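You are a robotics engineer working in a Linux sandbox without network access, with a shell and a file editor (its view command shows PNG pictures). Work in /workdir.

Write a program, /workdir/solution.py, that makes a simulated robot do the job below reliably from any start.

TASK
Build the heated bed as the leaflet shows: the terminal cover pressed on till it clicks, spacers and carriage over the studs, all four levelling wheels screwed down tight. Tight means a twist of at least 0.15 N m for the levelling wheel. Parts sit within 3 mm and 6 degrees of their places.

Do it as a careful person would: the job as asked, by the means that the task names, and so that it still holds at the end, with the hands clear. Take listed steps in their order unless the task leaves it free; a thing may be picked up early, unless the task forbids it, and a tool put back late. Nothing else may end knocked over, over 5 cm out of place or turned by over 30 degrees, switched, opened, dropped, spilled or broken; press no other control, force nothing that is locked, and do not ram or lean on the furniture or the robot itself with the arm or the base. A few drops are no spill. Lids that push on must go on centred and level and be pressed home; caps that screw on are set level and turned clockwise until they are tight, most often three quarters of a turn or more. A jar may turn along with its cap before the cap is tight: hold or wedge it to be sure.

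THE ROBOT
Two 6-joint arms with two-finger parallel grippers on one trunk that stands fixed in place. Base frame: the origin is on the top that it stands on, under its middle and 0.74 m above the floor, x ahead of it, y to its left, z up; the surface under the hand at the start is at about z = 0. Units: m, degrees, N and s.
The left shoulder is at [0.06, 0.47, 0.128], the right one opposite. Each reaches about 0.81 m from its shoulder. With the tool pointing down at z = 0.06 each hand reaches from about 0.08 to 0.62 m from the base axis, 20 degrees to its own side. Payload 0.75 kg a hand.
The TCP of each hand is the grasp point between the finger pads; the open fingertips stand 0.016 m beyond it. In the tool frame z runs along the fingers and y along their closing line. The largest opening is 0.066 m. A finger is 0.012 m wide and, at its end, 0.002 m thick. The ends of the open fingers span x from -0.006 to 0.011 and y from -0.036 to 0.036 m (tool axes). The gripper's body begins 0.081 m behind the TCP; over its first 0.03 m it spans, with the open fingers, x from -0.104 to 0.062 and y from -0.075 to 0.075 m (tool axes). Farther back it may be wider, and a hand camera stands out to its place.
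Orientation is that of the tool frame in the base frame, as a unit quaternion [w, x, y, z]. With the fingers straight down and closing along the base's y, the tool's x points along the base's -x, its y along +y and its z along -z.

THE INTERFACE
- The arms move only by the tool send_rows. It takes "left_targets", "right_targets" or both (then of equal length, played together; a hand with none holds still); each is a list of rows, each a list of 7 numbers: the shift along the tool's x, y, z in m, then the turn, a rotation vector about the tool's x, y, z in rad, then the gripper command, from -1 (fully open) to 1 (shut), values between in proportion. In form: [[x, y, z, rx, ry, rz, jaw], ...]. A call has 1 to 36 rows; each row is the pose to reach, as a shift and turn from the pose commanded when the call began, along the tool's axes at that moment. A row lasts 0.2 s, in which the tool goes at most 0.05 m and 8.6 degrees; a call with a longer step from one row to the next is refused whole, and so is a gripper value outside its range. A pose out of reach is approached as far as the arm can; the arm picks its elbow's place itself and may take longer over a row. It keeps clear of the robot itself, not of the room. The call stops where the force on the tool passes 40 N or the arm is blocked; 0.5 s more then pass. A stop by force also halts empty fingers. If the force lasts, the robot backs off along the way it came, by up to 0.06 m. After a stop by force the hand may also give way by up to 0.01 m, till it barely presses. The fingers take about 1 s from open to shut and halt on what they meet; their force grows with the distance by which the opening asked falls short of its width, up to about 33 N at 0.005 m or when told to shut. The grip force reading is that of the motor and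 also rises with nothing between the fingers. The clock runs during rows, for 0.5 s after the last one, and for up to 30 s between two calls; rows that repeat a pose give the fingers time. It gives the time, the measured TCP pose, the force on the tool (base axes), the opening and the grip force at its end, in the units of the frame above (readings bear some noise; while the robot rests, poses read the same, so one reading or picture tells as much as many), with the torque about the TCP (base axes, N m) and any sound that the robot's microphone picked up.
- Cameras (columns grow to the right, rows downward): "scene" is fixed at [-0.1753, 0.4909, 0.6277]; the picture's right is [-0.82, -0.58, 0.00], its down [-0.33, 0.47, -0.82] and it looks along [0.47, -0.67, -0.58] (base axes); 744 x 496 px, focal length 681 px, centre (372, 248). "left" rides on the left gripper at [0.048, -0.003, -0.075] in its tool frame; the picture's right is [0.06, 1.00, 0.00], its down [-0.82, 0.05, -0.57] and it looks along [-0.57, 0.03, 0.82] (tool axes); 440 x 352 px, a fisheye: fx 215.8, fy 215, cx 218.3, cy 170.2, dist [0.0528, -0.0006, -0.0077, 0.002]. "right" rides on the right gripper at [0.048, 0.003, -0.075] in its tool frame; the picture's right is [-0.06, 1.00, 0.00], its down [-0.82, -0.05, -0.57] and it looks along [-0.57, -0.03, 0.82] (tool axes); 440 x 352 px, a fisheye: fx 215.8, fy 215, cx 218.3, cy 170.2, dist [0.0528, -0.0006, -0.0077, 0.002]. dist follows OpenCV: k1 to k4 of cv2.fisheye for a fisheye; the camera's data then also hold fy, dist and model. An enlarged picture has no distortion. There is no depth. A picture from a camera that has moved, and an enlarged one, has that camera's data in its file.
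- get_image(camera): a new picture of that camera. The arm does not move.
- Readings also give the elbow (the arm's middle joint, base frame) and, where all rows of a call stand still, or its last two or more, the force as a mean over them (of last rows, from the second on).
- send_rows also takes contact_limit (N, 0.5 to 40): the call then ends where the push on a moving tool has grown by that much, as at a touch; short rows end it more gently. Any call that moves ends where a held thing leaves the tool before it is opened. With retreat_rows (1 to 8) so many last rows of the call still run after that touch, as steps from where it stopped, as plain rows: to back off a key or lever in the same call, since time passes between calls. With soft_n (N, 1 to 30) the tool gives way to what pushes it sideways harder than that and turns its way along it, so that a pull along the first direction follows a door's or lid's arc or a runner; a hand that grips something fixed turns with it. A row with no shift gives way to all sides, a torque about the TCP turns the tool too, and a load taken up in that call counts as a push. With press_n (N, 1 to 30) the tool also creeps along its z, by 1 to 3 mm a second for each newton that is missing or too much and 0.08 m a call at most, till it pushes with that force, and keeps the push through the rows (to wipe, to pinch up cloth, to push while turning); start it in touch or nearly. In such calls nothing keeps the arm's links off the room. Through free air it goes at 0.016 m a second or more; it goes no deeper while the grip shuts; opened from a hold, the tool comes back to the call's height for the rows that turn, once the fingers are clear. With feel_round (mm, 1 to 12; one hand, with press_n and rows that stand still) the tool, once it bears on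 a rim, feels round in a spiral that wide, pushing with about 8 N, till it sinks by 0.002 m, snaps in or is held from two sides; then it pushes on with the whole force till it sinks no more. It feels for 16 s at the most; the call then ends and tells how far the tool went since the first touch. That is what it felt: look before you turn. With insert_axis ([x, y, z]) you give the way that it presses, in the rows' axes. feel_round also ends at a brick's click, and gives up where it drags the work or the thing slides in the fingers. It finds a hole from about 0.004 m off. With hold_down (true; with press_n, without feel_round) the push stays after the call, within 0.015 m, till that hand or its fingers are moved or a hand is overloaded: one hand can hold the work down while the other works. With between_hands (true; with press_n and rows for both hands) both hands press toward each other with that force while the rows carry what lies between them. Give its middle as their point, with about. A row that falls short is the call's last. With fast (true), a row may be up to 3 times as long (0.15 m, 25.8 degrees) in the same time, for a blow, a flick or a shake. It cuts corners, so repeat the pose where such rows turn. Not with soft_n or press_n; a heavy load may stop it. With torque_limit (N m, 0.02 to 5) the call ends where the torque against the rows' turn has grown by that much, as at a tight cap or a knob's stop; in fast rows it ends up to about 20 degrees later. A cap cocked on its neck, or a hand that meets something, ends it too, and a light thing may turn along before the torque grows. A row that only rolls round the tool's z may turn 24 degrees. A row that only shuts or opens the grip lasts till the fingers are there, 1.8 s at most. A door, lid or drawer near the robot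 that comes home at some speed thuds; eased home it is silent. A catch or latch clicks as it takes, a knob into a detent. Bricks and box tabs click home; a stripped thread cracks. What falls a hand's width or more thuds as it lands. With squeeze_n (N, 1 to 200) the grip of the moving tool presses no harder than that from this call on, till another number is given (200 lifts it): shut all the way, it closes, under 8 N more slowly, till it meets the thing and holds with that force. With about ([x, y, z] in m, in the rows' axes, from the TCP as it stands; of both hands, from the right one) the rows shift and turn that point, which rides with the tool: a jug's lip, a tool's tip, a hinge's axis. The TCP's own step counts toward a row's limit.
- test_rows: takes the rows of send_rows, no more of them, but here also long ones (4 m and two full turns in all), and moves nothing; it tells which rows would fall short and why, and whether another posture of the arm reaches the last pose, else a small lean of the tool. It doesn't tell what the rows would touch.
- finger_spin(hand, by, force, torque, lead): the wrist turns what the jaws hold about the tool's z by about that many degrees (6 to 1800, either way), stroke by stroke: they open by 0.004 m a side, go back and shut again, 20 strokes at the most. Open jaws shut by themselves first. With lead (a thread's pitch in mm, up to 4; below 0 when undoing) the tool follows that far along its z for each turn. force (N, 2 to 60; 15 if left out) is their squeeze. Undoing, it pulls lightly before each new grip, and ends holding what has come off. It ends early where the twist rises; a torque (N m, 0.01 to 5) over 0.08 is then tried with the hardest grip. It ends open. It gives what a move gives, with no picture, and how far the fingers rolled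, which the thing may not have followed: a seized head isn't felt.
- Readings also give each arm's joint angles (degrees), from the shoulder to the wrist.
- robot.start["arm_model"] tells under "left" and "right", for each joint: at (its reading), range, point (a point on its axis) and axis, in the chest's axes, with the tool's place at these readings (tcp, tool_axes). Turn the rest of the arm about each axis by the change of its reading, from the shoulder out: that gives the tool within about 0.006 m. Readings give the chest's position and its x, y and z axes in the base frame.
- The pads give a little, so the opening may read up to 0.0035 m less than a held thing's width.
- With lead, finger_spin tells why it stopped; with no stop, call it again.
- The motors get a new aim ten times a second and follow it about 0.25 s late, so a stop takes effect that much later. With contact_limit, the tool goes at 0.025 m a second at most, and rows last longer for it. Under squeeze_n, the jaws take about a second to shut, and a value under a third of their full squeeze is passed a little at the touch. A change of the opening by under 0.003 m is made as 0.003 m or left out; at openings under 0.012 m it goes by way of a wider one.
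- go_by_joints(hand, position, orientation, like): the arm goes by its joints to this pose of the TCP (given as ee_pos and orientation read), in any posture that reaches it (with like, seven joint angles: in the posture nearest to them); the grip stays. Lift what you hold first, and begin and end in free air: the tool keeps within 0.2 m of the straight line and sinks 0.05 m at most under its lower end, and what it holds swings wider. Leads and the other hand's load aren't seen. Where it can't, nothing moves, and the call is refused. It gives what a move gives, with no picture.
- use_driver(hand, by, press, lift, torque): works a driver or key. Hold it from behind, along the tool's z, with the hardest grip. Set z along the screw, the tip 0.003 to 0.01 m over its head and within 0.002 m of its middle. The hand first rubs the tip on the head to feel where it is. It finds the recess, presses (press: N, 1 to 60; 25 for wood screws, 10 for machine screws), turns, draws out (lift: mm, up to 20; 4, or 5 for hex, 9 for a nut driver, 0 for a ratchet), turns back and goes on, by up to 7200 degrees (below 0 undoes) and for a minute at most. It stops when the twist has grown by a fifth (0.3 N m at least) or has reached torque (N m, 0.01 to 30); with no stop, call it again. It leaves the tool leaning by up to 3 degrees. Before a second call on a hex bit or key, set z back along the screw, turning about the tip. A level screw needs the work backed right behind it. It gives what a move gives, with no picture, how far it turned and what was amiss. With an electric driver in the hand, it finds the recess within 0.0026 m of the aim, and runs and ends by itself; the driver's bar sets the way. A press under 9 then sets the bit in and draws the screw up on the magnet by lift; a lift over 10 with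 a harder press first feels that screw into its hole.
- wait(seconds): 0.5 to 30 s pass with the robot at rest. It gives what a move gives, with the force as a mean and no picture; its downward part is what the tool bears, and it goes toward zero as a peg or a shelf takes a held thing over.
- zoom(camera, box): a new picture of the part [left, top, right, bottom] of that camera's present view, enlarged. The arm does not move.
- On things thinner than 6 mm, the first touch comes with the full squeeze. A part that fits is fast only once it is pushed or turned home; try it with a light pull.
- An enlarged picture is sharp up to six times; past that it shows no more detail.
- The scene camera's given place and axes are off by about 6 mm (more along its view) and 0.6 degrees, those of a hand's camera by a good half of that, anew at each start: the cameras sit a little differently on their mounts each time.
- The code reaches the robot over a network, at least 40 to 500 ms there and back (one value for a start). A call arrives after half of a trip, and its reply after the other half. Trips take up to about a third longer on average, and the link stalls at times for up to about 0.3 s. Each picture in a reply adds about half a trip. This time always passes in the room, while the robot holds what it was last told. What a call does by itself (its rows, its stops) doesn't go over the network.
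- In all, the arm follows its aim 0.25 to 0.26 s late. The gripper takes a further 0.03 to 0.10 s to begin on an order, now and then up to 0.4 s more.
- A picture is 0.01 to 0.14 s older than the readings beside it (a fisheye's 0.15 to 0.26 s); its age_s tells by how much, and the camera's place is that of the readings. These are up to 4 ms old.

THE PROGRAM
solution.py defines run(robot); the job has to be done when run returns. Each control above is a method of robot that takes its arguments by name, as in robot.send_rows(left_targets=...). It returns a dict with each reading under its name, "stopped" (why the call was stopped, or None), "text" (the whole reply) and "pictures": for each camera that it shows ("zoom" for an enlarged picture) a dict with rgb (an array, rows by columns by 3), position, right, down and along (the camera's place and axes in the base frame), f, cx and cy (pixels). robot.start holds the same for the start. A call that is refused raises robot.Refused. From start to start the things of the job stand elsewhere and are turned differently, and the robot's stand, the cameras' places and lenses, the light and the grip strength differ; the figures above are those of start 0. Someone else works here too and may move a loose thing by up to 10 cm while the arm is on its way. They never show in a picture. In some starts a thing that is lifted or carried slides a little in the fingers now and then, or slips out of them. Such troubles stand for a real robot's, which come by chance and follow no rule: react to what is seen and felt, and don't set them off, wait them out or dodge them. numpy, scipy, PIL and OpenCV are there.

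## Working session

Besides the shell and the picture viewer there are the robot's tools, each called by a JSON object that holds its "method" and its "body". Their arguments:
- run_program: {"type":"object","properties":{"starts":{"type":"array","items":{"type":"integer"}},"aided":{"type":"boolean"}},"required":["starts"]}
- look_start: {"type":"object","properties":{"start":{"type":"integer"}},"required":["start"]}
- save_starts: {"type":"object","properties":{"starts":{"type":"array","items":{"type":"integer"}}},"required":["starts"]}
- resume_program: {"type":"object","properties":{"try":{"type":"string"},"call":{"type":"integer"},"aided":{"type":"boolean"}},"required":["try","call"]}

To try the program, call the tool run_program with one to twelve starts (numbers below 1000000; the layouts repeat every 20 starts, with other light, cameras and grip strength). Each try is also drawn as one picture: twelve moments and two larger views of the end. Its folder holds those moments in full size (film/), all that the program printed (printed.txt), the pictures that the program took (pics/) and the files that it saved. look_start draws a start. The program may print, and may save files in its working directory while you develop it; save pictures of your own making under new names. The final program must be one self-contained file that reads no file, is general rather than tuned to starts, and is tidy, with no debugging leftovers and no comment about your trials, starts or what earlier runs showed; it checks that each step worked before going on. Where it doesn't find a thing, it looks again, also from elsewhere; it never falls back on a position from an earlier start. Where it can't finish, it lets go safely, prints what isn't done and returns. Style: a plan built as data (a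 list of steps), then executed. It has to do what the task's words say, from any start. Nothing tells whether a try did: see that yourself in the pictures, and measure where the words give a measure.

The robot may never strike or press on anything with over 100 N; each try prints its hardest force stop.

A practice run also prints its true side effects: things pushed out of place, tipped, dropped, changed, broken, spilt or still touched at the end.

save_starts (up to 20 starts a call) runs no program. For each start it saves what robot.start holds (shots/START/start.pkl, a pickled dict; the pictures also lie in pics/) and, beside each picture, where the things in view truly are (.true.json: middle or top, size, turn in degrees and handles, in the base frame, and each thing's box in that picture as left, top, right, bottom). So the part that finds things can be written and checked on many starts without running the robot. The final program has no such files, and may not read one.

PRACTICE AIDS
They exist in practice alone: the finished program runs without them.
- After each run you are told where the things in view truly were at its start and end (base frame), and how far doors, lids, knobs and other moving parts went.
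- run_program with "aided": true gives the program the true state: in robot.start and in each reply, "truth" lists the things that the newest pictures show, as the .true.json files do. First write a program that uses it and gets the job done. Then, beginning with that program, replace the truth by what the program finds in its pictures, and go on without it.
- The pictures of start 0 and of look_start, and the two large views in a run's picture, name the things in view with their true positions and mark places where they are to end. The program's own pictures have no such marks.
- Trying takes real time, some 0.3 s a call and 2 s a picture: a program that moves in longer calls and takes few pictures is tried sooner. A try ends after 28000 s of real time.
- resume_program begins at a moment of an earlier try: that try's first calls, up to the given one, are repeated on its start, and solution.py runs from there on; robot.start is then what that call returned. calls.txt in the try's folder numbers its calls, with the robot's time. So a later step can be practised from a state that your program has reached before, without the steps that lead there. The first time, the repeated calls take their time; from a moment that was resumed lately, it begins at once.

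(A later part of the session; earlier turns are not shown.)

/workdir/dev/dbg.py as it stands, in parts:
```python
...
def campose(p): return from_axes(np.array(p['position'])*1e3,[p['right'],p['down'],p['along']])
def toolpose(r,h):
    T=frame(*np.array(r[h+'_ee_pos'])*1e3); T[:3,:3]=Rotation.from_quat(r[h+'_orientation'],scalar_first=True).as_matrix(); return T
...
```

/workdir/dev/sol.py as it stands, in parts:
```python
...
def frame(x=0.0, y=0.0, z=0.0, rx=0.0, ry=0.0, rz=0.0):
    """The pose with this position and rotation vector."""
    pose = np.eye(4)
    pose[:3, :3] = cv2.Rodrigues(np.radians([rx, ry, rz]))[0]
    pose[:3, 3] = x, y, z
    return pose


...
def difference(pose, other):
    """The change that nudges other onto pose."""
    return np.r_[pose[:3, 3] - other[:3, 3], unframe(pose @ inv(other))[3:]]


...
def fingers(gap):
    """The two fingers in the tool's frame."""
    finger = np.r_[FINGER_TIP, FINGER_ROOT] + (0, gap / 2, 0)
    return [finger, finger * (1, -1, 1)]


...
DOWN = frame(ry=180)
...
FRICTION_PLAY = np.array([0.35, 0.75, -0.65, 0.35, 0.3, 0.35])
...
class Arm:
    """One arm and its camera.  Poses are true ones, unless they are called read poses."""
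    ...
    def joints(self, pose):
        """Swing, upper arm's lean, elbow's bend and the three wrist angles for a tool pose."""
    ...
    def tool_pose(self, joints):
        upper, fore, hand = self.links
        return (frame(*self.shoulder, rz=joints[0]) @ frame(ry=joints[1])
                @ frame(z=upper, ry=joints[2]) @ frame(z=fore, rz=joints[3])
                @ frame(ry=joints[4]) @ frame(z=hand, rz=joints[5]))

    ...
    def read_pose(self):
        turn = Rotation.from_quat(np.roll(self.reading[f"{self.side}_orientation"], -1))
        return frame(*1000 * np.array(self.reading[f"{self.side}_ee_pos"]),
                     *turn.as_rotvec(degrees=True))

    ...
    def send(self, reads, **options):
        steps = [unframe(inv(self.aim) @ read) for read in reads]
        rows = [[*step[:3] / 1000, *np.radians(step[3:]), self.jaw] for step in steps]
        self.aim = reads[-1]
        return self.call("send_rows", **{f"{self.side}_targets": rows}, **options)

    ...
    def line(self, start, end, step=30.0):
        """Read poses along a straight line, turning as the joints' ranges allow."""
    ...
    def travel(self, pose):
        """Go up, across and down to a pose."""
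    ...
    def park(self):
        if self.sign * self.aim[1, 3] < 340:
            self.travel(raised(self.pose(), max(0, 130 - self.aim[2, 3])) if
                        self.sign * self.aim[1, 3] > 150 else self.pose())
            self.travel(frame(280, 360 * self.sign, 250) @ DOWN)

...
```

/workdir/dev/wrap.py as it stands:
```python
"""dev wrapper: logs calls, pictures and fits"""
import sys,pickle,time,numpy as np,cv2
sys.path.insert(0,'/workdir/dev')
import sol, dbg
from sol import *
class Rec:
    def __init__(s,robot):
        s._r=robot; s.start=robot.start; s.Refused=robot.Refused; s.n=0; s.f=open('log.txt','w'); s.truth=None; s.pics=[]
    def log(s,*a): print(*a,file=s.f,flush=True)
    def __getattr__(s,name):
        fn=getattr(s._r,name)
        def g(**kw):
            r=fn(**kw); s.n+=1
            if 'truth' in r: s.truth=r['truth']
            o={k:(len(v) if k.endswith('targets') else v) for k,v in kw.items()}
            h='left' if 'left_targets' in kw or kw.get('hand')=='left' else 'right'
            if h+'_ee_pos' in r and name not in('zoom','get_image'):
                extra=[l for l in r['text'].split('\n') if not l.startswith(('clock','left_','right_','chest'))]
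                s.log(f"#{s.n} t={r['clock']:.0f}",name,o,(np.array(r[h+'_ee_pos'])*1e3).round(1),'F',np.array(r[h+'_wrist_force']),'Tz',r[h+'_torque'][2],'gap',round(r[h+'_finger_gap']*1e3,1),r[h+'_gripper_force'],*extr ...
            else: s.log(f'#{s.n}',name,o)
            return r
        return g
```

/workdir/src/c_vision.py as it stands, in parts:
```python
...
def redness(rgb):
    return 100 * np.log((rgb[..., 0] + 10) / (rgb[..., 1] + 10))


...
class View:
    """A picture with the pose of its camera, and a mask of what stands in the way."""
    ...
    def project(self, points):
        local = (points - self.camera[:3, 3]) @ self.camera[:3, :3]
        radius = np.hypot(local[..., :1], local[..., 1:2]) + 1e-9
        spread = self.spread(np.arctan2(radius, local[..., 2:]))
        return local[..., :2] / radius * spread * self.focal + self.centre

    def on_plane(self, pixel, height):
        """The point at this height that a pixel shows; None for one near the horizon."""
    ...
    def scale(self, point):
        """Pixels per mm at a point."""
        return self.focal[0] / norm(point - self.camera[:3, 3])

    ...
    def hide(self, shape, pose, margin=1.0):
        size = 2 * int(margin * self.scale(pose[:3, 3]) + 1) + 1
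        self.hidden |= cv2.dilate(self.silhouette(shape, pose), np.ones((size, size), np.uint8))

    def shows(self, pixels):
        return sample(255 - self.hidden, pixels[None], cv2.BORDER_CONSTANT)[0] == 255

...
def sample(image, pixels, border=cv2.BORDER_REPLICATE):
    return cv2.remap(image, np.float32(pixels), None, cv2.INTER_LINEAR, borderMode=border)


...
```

View /tmp/a.png

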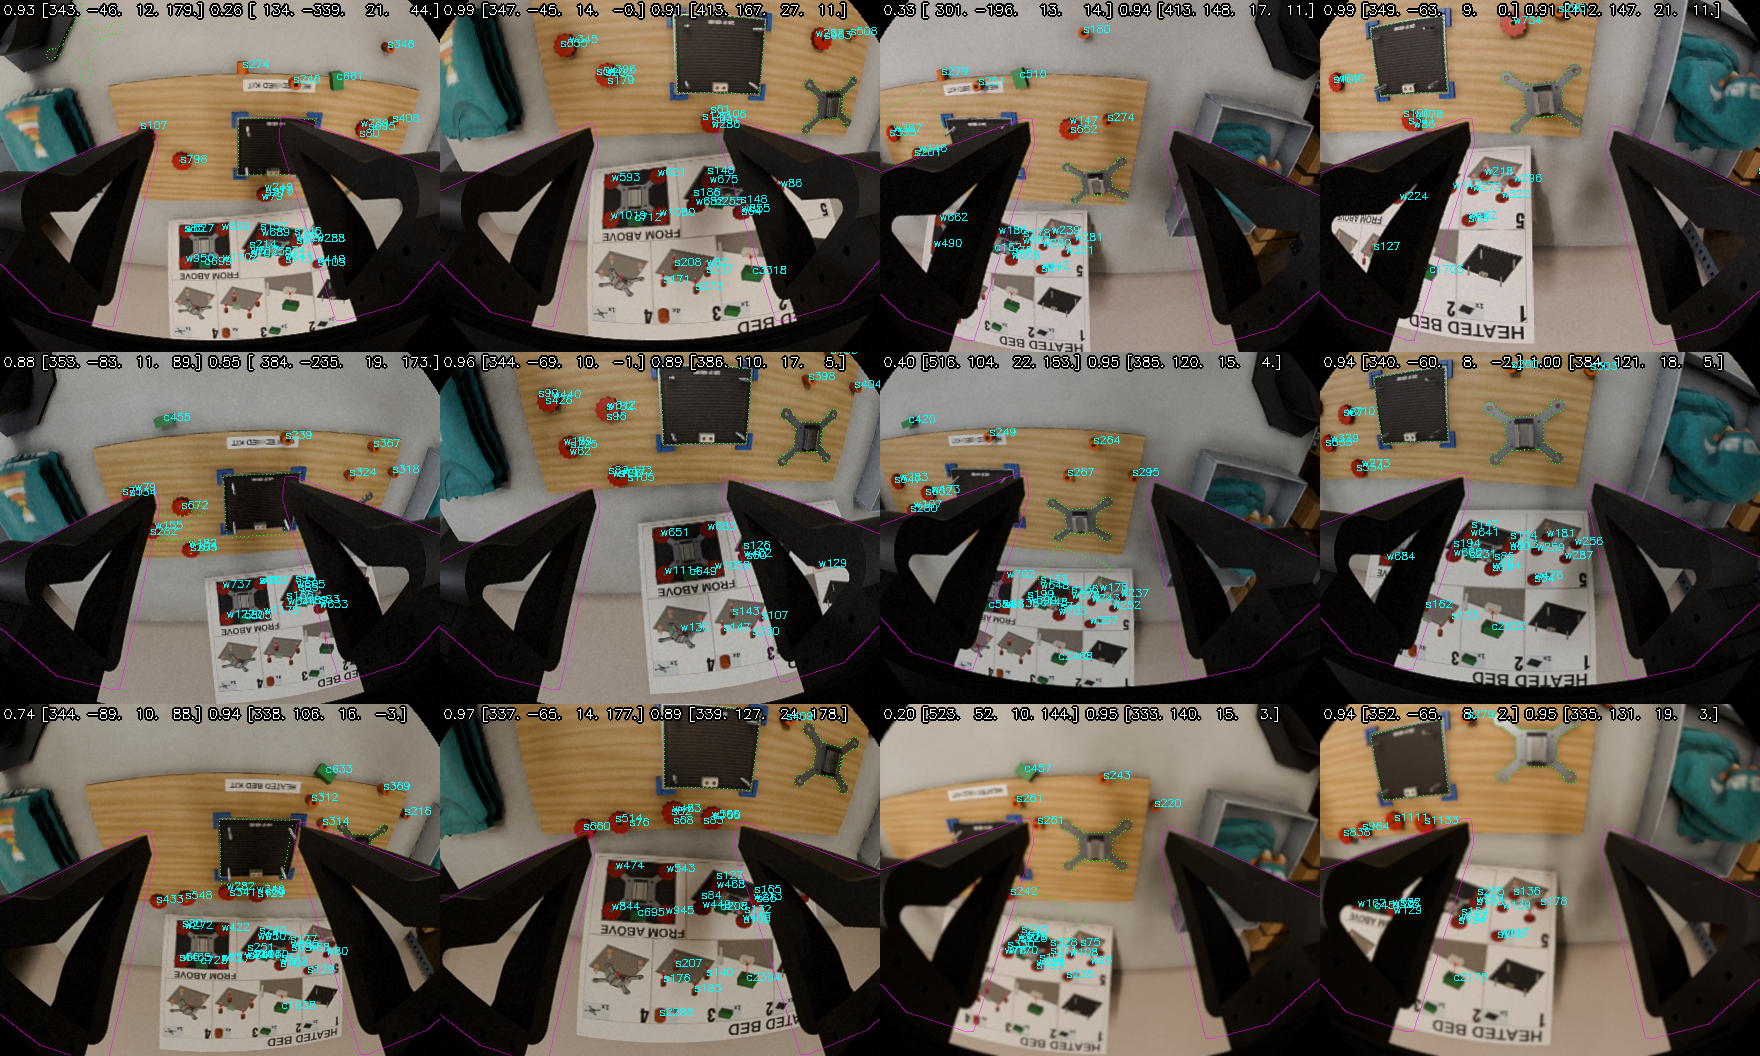

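```bash
cat > /workdir/solution.py <<'E'
import sys; sys.path.insert(0,'/workdir/dev')
from wrap import *
def run(robot):
    R=Rec(robot); A={h:Arm(R,h) for h in('right','left')}; D=[]
    a=A['right']; A['left'].park()
    def to(q,tag,hold=0,n=1,q0=None):
        rows=[a.tool_pose(q)]*(1+hold) if q0 is None else [a.tool_pose(q0+(q-q0)*(i+1)/n) for i in range(n)]+[a.tool_pose(q)]*hold
        a.send(rows); D.append((tag,q.copy(),a.joints(a.read_pose()),a.read_pose()))
    try:
        for k,P in enumerate(((310,-108),(390,-12))):
            T=frame(*P,85,rz=90)@DOWN; a.travel(T); q=a.joints(T); S=FRICTION_PLAY
            x=0
            for dx in [.25]*10+[-.125]*36+[.125]*28:
                x+=dx; to(q+x*S,f'loop{k}')
            rng=np.random.default_rng(1)
            for sp in (2,6):
              for i in range(6):
                d=rng.normal(size=6)*.15; to(q+d-2.5*S,f'back{k}',n=2,q0=D[-1][1]); to(q+d+S,f'uni{k}_{sp}',n=sp,q0=q+d-2.5*S)
            to(q+d+S,f'rest{k}',hold=10)
    finally: pickle.dump(D,open('data.pkl','wb'))
E
cat > /workdir/dev/plot.py <<'E'
import numpy as np,cv2
def plot(series,title='',size=(320,260),xl=None,yl=None):
    im=np.full((size[1],size[0],3),255,np.uint8); X=np.concatenate([s[0] for s in series]); Y=np.concatenate([s[1] for s in series])
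    xl=xl or (X.min(),X.max()); yl=yl or (Y.min(),Y.max())
    f=lambda x,y:(int(10+(x-xl[0])/(xl[1]-xl[0]+1e-9)*(size[0]-20)),int(size[1]-10-(y-yl[0])/(yl[1]-yl[0]+1e-9)*(size[1]-30)))
    cv2.line(im,f(xl[0],0),f(xl[1],0),(200,)*3); cv2.line(im,f(0,yl[0]),f(0,yl[1]),(200,)*3)
    for (x,y),c in zip(series,[(200,0,0),(0,0,220),(0,140,0),(0,140,200),(150,0,150),(0,0,0)]*3):
        p=[f(a,b) for a,b in zip(x,y)]
        for a,b in zip(p,p[1:]): cv2.line(im,a,b,c,1,cv2.LINE_AA)
        for a in p: cv2.circle(im,a,1,c,-1)
    cv2.putText(im,f'{title} x{xl[0]:.2f}..{xl[1]:.2f} y{yl[0]:.2f}..{yl[1]:.2f}',(3,12),0,.38,(0,0,0)); return im
E
```

```text
(no output)
```

{"method": "run_program", "body": {"starts": [0,8], "aided": true}}

```text
start 0: the program ran to its end; ended at 223 s after 202 calls; force stops 0; side effects: none; picture: runs/009_start0/film.png
truly, at the start (base frame, m): silicone spacer middle [0.289, 0.156, 0.019], turned 175.0 degrees; silicone spacer middle [0.236, -0.041, 0.019], turned 98.0 degrees; silicone spacer middle [0.216, -0.116, 0.008], turned 90.0 degrees; silicone spacer middle [0.165, 0.115, 0.009], turned 124.0 degrees; bed carriage middle [0.415, 0.147, 0.019], turned -79.0 degrees; terminal cover middle [0.228, 0.026, 0.017], turned -166.0 degrees; levelling wheel middle [0.453, -0.069, 0.016], turned -115.0 degrees; levelling wheel middle [0.318, -0.28, 0.016], turned -67.0 degrees; levelling wheel middle [0.308, 0.1, 0.016], turned 156.0 degrees; levelling wheel middle [0.371, -0.223, 0.016], turned 82.0 degrees; heated bed middle [0.35, -0.06, 0.027], turned -90.0 degrees; bed kit board middle [0.35, -0.06, 0.008], turned -90.0 degrees; teal t-shirt middle [0.365, 0.423, 0.039], its own corners (two of the hem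, then the upper outer ends) [[0.361, 0.343, 0.006], [0.342, 0.419, 0.005], [0.464, 0.44, 0.005], [0.292, 0.363, 0.007]], the middle of its top edge [0.418, 0.514, 0.005], 17% lying open; washing tub middle [0.375, 0.415, 0.03], turned 0.0 degrees; heated bed leaflet middle [0.617, -0.066, 0.133], turned -83.0 degrees
truly, at the end (base frame, m): silicone spacer middle [0.289, 0.156, 0.019], turned 175.0 degrees; silicone spacer middle [0.236, -0.041, 0.019], turned 98.0 degrees; silicone spacer middle [0.216, -0.116, 0.008], turned 90.0 degrees; silicone spacer middle [0.165, 0.115, 0.009], turned 124.0 degrees; bed carriage middle [0.415, 0.147, 0.019], turned -79.0 degrees; terminal cover middle [0.228, 0.026, 0.017], turned -166.0 degrees; levelling wheel middle [0.453, -0.069, 0.016], turned -115.0 degrees; levelling wheel middle [0.318, -0.28, 0.016], turned -67.0 degrees; levelling wheel middle [0.308, 0.1, 0.016], turned 156.0 degrees; levelling wheel middle [0.371, -0.223, 0.016], turned 82.0 degrees; heated bed middle [0.35, -0.06, 0.027], turned -90.0 degrees; bed kit board middle [0.35, -0.06, 0.008], turned -90.0 degrees; heated bed leaflet middle [0.617, -0.066, 0.133], turned -83.0 degrees; teal t-shirt middle [0.365, 0.423, 0.039], its own corners (two of the hem, then the upper outer ends) [[0.361, 0.343, 0.006], [0.342, 0.419, 0.005], [0.464, 0.44, 0.005], [0.292, 0.363, 0.007]], the middle of its top edge [0.418, 0.514, 0.005], 17% lying open; washing tub middle [0.375, 0.415, 0.03], turned 0.0 degrees

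start 8: the program ran to its end; ended at 197 s after 202 calls; force stops 0; side effects: none; picture: runs/009_start8/film.png
truly, at the start (base frame, m): silicone spacer middle [0.289, 0.2, 0.019], turned 96.0 degrees; silicone spacer middle [0.297, 0.097, 0.019], turned 27.0 degrees; silicone spacer middle [0.235, -0.028, 0.019], turned -18.0 degrees; silicone spacer middle [0.242, 0.134, 0.019], turned -106.0 degrees; bed carriage middle [0.39, 0.12, 0.019], turned -84.0 degrees; terminal cover middle [0.2, -0.202, 0.009], turned 97.0 degrees; levelling wheel middle [0.346, -0.196, 0.016], turned 81.0 degrees; levelling wheel middle [0.318, -0.28, 0.016], turned -67.0 degrees; levelling wheel middle [0.45, -0.195, 0.016], turned -95.0 degrees; levelling wheel middle [0.394, -0.264, 0.016], turned 17.0 degrees; heated bed middle [0.35, -0.06, 0.027], turned -90.0 degrees; bed kit board middle [0.35, -0.06, 0.008], turned -90.0 degrees; heated bed leaflet middle [0.633, 0.039, 0.133], turned -85.0 degrees; folded teal t-shirt middle [0.322, -0.5, 0.052], turned -90.0 degrees; folded teal t-shirt middle [0.333, -0.501, 0.031], turned -89.0 degrees; folded teal t-shirt middle [0.324, -0.498, 0.01], turned -91.0 degrees
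truly, at the end (base frame, m): silicone spacer middle [0.289, 0.2, 0.019], turned 96.0 degrees; silicone spacer middle [0.297, 0.097, 0.019], turned 27.0 degrees; silicone spacer middle [0.235, -0.028, 0.019], turned -18.0 degrees; silicone spacer middle [0.242, 0.134, 0.019], turned -106.0 degrees; bed carriage middle [0.39, 0.12, 0.019], turned -84.0 degrees; terminal cover middle [0.2, -0.202, 0.009], turned 97.0 degrees; levelling wheel middle [0.346, -0.196, 0.016], turned 81.0 degrees; levelling wheel middle [0.318, -0.28, 0.016], turned -67.0 degrees; levelling wheel middle [0.45, -0.195, 0.016], turned -95.0 degrees; levelling wheel middle [0.394, -0.264, 0.016], turned 17.0 degrees; heated bed middle [0.35, -0.06, 0.027], turned -90.0 degrees; bed kit board middle [0.35, -0.06, 0.008], turned -90.0 degrees; teal t-shirt middle [0.365, 0.423, 0.039], its own corners (two of the hem, then the upper outer ends) [[0.361, 0.343, 0.006], [0.342, 0.419, 0.005], [0.464, 0.44, 0.005], [0.292, 0.363, 0.007]], the middle of its top edge [0.418, 0.514, 0.005], 17% lying open; heated bed leaflet middle [0.633, 0.039, 0.133], turned -85.0 degrees; washing tub middle [0.375, 0.415, 0.03], turned 0.0 degrees
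```

```bash
cd /workdir/runs; cat > /tmp/u6.py <<'E'
import sys; sys.path.insert(0,'/workdir/dev')
from dbg import *; from plot import plot
rows=[]
for s in (0,8):
    D=pickle.load(open(f'/workdir/runs/009_start{s}/data.pkl','rb')); L=[]
    for k in (0,1):
        C=np.array([d[1] for d in D if d[0]==f'loop{k}']); Q=np.array([d[2] for d in D if d[0]==f'loop{k}']); L.append((C-C[0],Q-C[0]))
        for sp in (2,6):
            E=np.array([d[2]-d[1] for d in D if d[0]==f'uni{k}_{sp}']); print(s,k,sp,E.mean(0),E.std(0))
        i=[d[0] for d in D].index(f'rest{k}'); print('  rest',D[i][2]-D[i-1][2])
    rows.append(np.hstack([plot([(C[:,j],Q[:,j]) for C,Q in L],f'j{j}') for j in range(6)]))
cv2.imwrite('/tmp/a.png',np.vstack(rows))
E
python /tmp/u6.py
```

```text
0 0 2 [-0.45 -0.67  0.86 -0.05 -0.33 -0.45] [0.09 0.11 0.13 0.07 0.09 0.09]
0 0 6 [-0.46 -0.49  0.6  -0.1  -0.08 -0.51] [0.06 0.15 0.21 0.1  0.15 0.18]
  rest [-0.01  0.06 -0.1   0.12  0.01 -0.06]
0 1 2 [-0.34 -0.31  0.5   0.08  0.01 -0.37] [0.04 0.24 0.45 0.04 0.39 0.1 ]
0 1 6 [-0.4  -0.27  0.37  0.08  0.1  -0.3 ] [0.08 0.19 0.43 0.14 0.27 0.12]
  rest [ 0.02  0.14 -0.24  0.13  0.2   0.02]
8 0 2 [-0.29 -0.41  0.61 -0.65 -0.14 -0.05] [0.12 0.15 0.24 0.09 0.22 0.15]
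8 0 6 [-0.39 -0.44  0.71 -0.64 -0.24 -0.22] [0.05 0.14 0.2  0.03 0.11 0.17]
  rest [ 0.04  0.06 -0.14  0.    0.08  0.04]
8 1 2 [-0.28 -0.03  0.21 -0.45  0.13 -0.23] [0.07 0.31 0.63 0.05 0.44 0.09]
8 1 6 [-0.32  0.06 -0.13 -0.56  0.39 -0.21] [0.05 0.37 0.61 0.05 0.3  0.08]
  rest [ 0.04  0.13 -0.23  0.    0.1   0.04]
```

View /tmp/a.png

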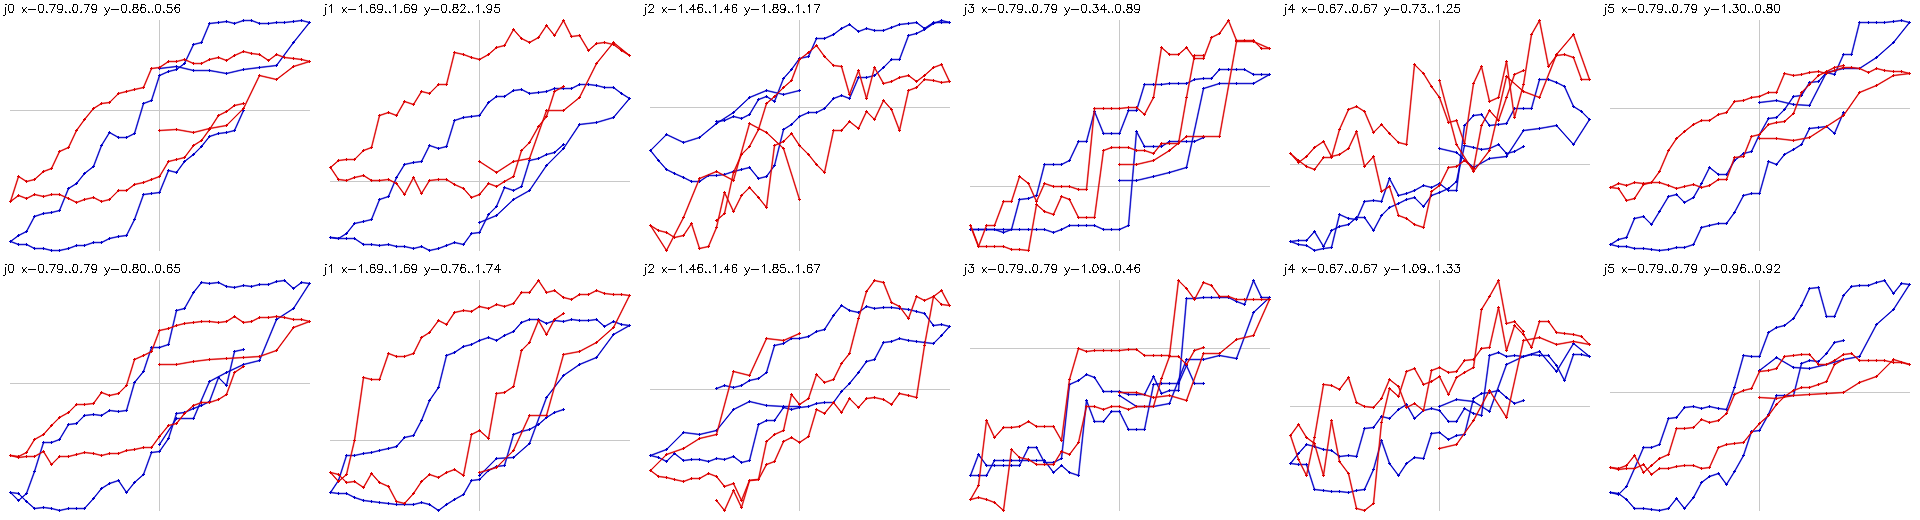

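```bash
cd /workdir/runs; cat > /tmp/u7.py <<'E'
import sys; sys.path.insert(0,'/workdir/dev')
from dbg import *; from plot import plot
class Rb: start=pickle.load(open('/workdir/shots/0/start.pkl','rb'))
a=Arm(Rb,'right'); rows=[]
for s in (0,8):
    D=pickle.load(open(f'/workdir/runs/009_start{s}/data.pkl','rb')); ims=[]
    for k in (0,1):
        L=[d for d in D if d[0]==f'loop{k}']; F=frame(rz=L[0][1][0])[:3,:3]
        C=np.array([a.tool_pose(d[1])[:3,3] for d in L])@F; Q=np.array([d[3][:3,3] for d in L])@F
        t=np.arange(len(L)); ims+=[plot([(t,C[:,j]-C[0,j]),(t,Q[:,j]-C[0,j])],f'{k} '+['rad','tan','z'][j]) for j in range(3)]
        for sp in (2,6):
            E=np.array([d[3][:3,3]-a.tool_pose(d[1])[:3,3] for d in D if d[0]==f'uni{k}_{sp}'])@F; print(s,k,sp,E.mean(0),E.std(0))
        i=[d[0] for d in D].index(f'rest{k}'); print('  rest',difference(D[i][3],D[i-1][3]))
    rows.append(np.hstack(ims))
cv2.imwrite('/tmp/a.png',np.vstack(rows))
E
python /tmp/u7.py; sed -n 30,44p 009_start0/log.txt | cut -c1-110
```

```text
0 0 2 [-2.88 -3.6   0.93] [0.58 0.57 0.73]
0 0 6 [-2.53 -3.85  0.82] [0.5  0.42 0.33]
  rest [ 0.    0.5   0.    0.08  0.08 -0.  ]
0 1 2 [-1.51 -3.07  0.45] [0.2  0.47 0.41]
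0 1 6 [-1.39 -3.69  0.71] [0.48 0.46 0.57]
  rest [-0.5   0.4  -0.1  -0.    0.16 -0.  ]
8 0 2 [-2.63 -4.48  0.23] [0.62 0.75 0.8 ]
8 0 6 [-2.79 -5.22 -0.07] [0.69 0.42 0.28]
  rest [ 0.   0.5  0.2 -0.  -0.   0. ]
8 1 2 [-1.35 -4.44 -0.74] [0.47 0.63 0.56]
8 1 6 [-1.16 -5.21  0.1 ] [0.87 0.38 0.73]
  rest [-0.1  0.5 -0.1  0.  -0.  -0. ]
#30 t=34 send_rows {'right_targets': 1} [ 307.5 -104.3   78.1] F [ 4.4  7.9 -0.3] Tz -0.09 gap 65.9 0.1 right 
#31 t=35 send_rows {'right_targets': 1} [ 307.6 -105.2   78.7] F [ 4.4  7.6 -0.8] Tz -0.08 gap 65.9 0.0 right 
#32 t=36 send_rows {'right_targets': 1} [ 308.5 -106.    78.6] F [ 3.   6.1 -2.6] Tz -0.13 gap 65.9 0.1 right 
#33 t=37 send_rows {'right_targets': 1} [ 308.6 -106.1   78.7] F [ 2.7  5.7 -1.4] Tz -0.1 gap 65.9 0.2 right j
#34 t=38 send_rows {'right_targets': 1} [ 309.4 -106.8   78.7] F [ 3.  6. -1.] Tz -0.08 gap 65.9 0.2 right joi
#35 t=39 send_rows {'right_targets': 1} [ 309.8 -107.5   80.4] F [ 3.6  7.6 -1.3] Tz -0.06 gap 65.9 0.1 right 
#36 t=40 send_rows {'right_targets': 1} [ 309.7 -107.6   80.4] F [ 4.7  8.5 -1.1] Tz -0.09 gap 65.9 0.0 right 
#37 t=41 send_rows {'right_targets': 1} [ 309.6 -107.9   80.4] F [ 4.8  8.  -0.4] Tz -0.11 gap 65.9 0.1 right 
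#38 t=42 send_rows {'right_targets': 1} [ 309.8 -108.8   80.5] F [4.8 8.7 0.2] Tz -0.08 gap 65.9 0.0 right joi
#39 t=43 send_rows {'right_targets': 1} [ 310.6 -109.4   80.6] F [ 3.2  5.9 -0.2] Tz -0.07 gap 65.9 0.0 right 
#40 t=44 send_rows {'right_targets': 1} [ 310.8 -109.7   80.6] F [ 4.1  7.1 -1.4] Tz -0.08 gap 65.9 0.1 right 
#41 t=45 send_rows {'right_targets': 1} [ 311.7 -110.2   81.3] F [ 4.5  6.7 -0.8] Tz -0.09 gap 65.9 0.1 right 
#42 t=46 send_rows {'right_targets': 1} [ 311.7 -110.7   82.5] F [ 4.7  7.4 -1.6] Tz -0.08 gap 65.9 0.0 right 
#43 t=47 send_rows {'right_targets': 1} [ 312.5 -111.4   82.8] F [ 4.4  8.1 -2.1] Tz -0.12 gap 65.9 0.1 right 
#44 t=48 send_rows {'right_targets': 1} [ 312.7 -112.2   83.1] F [ 4.6  7.2 -0.5] Tz -0.06 gap 65.9 0.0 right 
```

View /tmp/a.png

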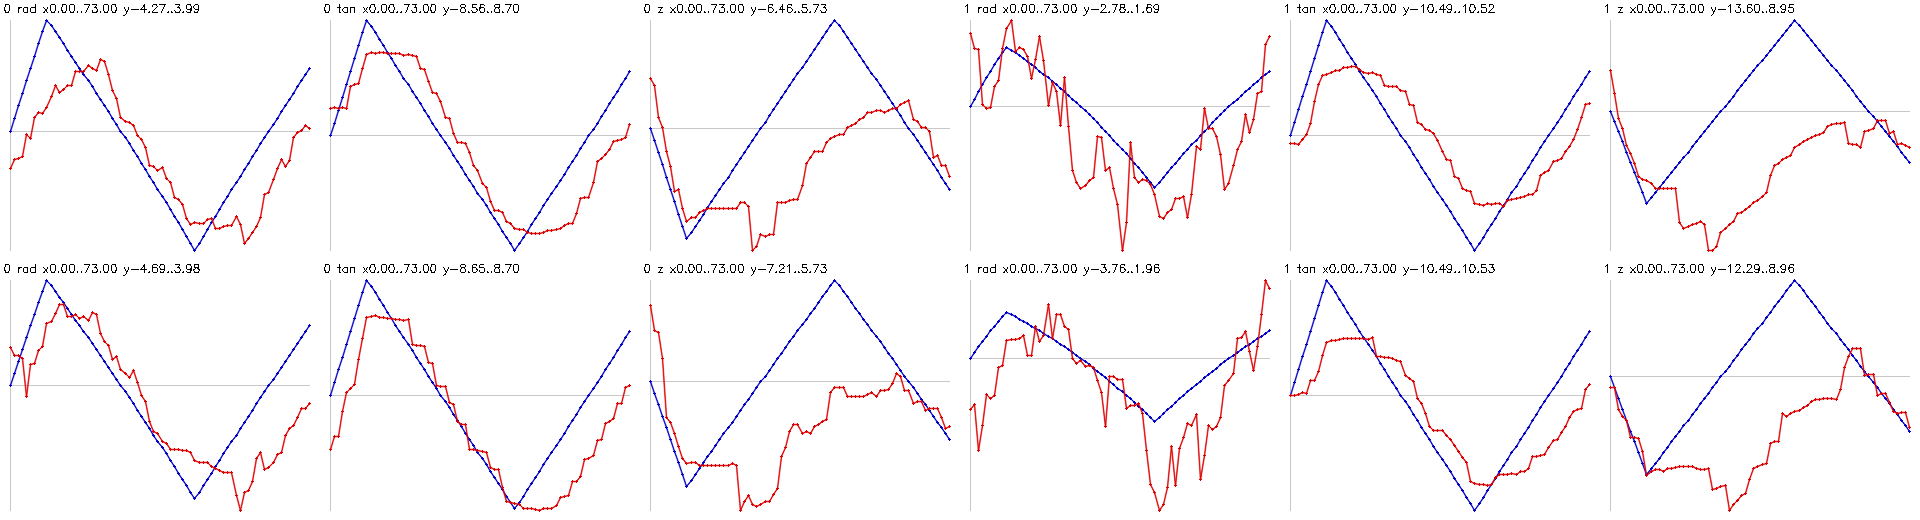

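```bash
cat > /tmp/u8.py <<'E'
import sys,json; sys.path.insert(0,'/workdir/dev')
from dbg import *
V=[]
for s in (0,8,13,14):
    tr,D=pickle.load(open(f'/workdir/runs/008_start{s}/data.pkl','rb')); V+=[(tr,v) for h,v in D]
for s in range(20):
    st=pickle.load(open(f'/workdir/shots/{s}/start.pkl','rb'))
    for h in('left','right'):
        v=View(st['pictures'][h],campose(st['pictures'][h])); v.hide(fingers(66),toolpose(st,h),3)
        V.append((json.load(open(f'/workdir/shots/{s}/pics/000_scene.true.json'))['things']+json.load(open(f'/workdir/shots/{s}/pics/000_{h}.true.json'))['things'],v))
S={}
for tr,v in V:
    g=np.moveaxis(np.mgrid[240:460:5,-310:190:5,10:11],0,3)[:,:,0]; px=v.project(g); c=sample(v.rgb,px)[v.shows(px.reshape(-1,2)).reshape(px.shape[:2])]
    wood=np.median(redness(c[c[:,0]>70]))
    rgb=cv2.GaussianBlur(v.rgb,(0,0),.7); r,gn,b=np.moveaxis(rgb,2,0); R=redness(rgb)
    for nm,m in(('red',(R>wood+25)&(r>35)),('green',(R<wood-40)&(gn>1.15*b)&(gn>25))):
        n,lab,st,mid=cv2.connectedComponentsWithStats(cv2.morphologyEx(np.uint8(m),cv2.MORPH_OPEN,np.ones((3,3),np.uint8)))
        for l in range(1,n):
            P=v.on_plane(mid[l],15)
            if P is None or not(100<P[0]<500 and -340<P[1]<300): continue
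            k=lab==l
            if (cv2.dilate(np.uint8(k),np.ones((3,3)))&v.hidden).any() or k[[0,-1]].any() or k[:,[0,-1]].any(): continue
            t=min([t for t in tr if t['name'] in('silicone spacer','levelling wheel','terminal cover')],key=lambda t:norm(np.array(t['centre'][:2])*1e3-P[:2]))
            d=norm(np.array(t['centre'][:2])*1e3-P[:2]); hue=np.median(((gn-b)/(r-b+1e-6))[k])
            S.setdefault((nm,t['name'] if d<40 else 'none'),[]).append([st[l,4]/v.scale(P)**2,hue,np.percentile(R[k],75)-wood,d])
for k,x in S.items(): print(k,len(x)); print(np.percentile(x,[0,3,10,50,90,97,100],axis=0).T)
E
python /tmp/u8.py
```

```text
('red', 'silicone spacer') 137
[[ 39.57 219.56 242.49 307.63 408.96 484.57 542.24]
 [  0.32   0.33   0.34   0.37   0.4    0.41   0.42]
 [ 41.15  43.69  46.85  56.16  62.5   67.06  75.25]
 [  1.4    2.56   4.73  14.22  28.87  33.14  39.8 ]]
('red', 'levelling wheel') 121
[[ 796.96  892.1   976.16 1108.68 1238.49 1271.04 1476.44]
 [   0.1     0.12    0.14    0.17    0.2     0.21    0.24]
 [  44.13   65.31   85.4   119.36  132.5   139.73  144.92]
 [   1.45    2.25    4.06   13.88   24.1    33.17   39.75]]
('green', 'terminal cover') 30
[[109.13 123.26 442.28 530.02 665.07 693.79 713.74]
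 [-21.92 -19.36 -11.22   1.69   5.58  16.52  16.64]
 [-70.28 -69.64 -67.41 -57.26 -46.14 -41.1  -40.65]
 [  2.23   4.36   5.95  17.19  24.44  28.11  36.26]]
('red', 'none') 10
[[ 311.2   311.6   312.55  924.95 1264.74 1280.27 1286.93]
 [   0.14    0.14    0.16    0.19    0.34    0.35    0.35]
 [  59.34   59.56   60.06  115.9   125.52  126.63  127.11]
 [  41.34   41.5    41.88   44.     53.4    59.93   62.72]]
('red', 'terminal cover') 2
[[ 446.42  466.44  513.16  780.12 1047.08 1093.8  1113.82]
 [   0.14    0.15    0.17    0.27    0.38    0.4     0.41]
 [  60.01   61.1    63.66   78.24   92.82   95.37   96.47]
 [  20.26   20.32   20.47   21.32   22.17   22.32   22.39]]
```

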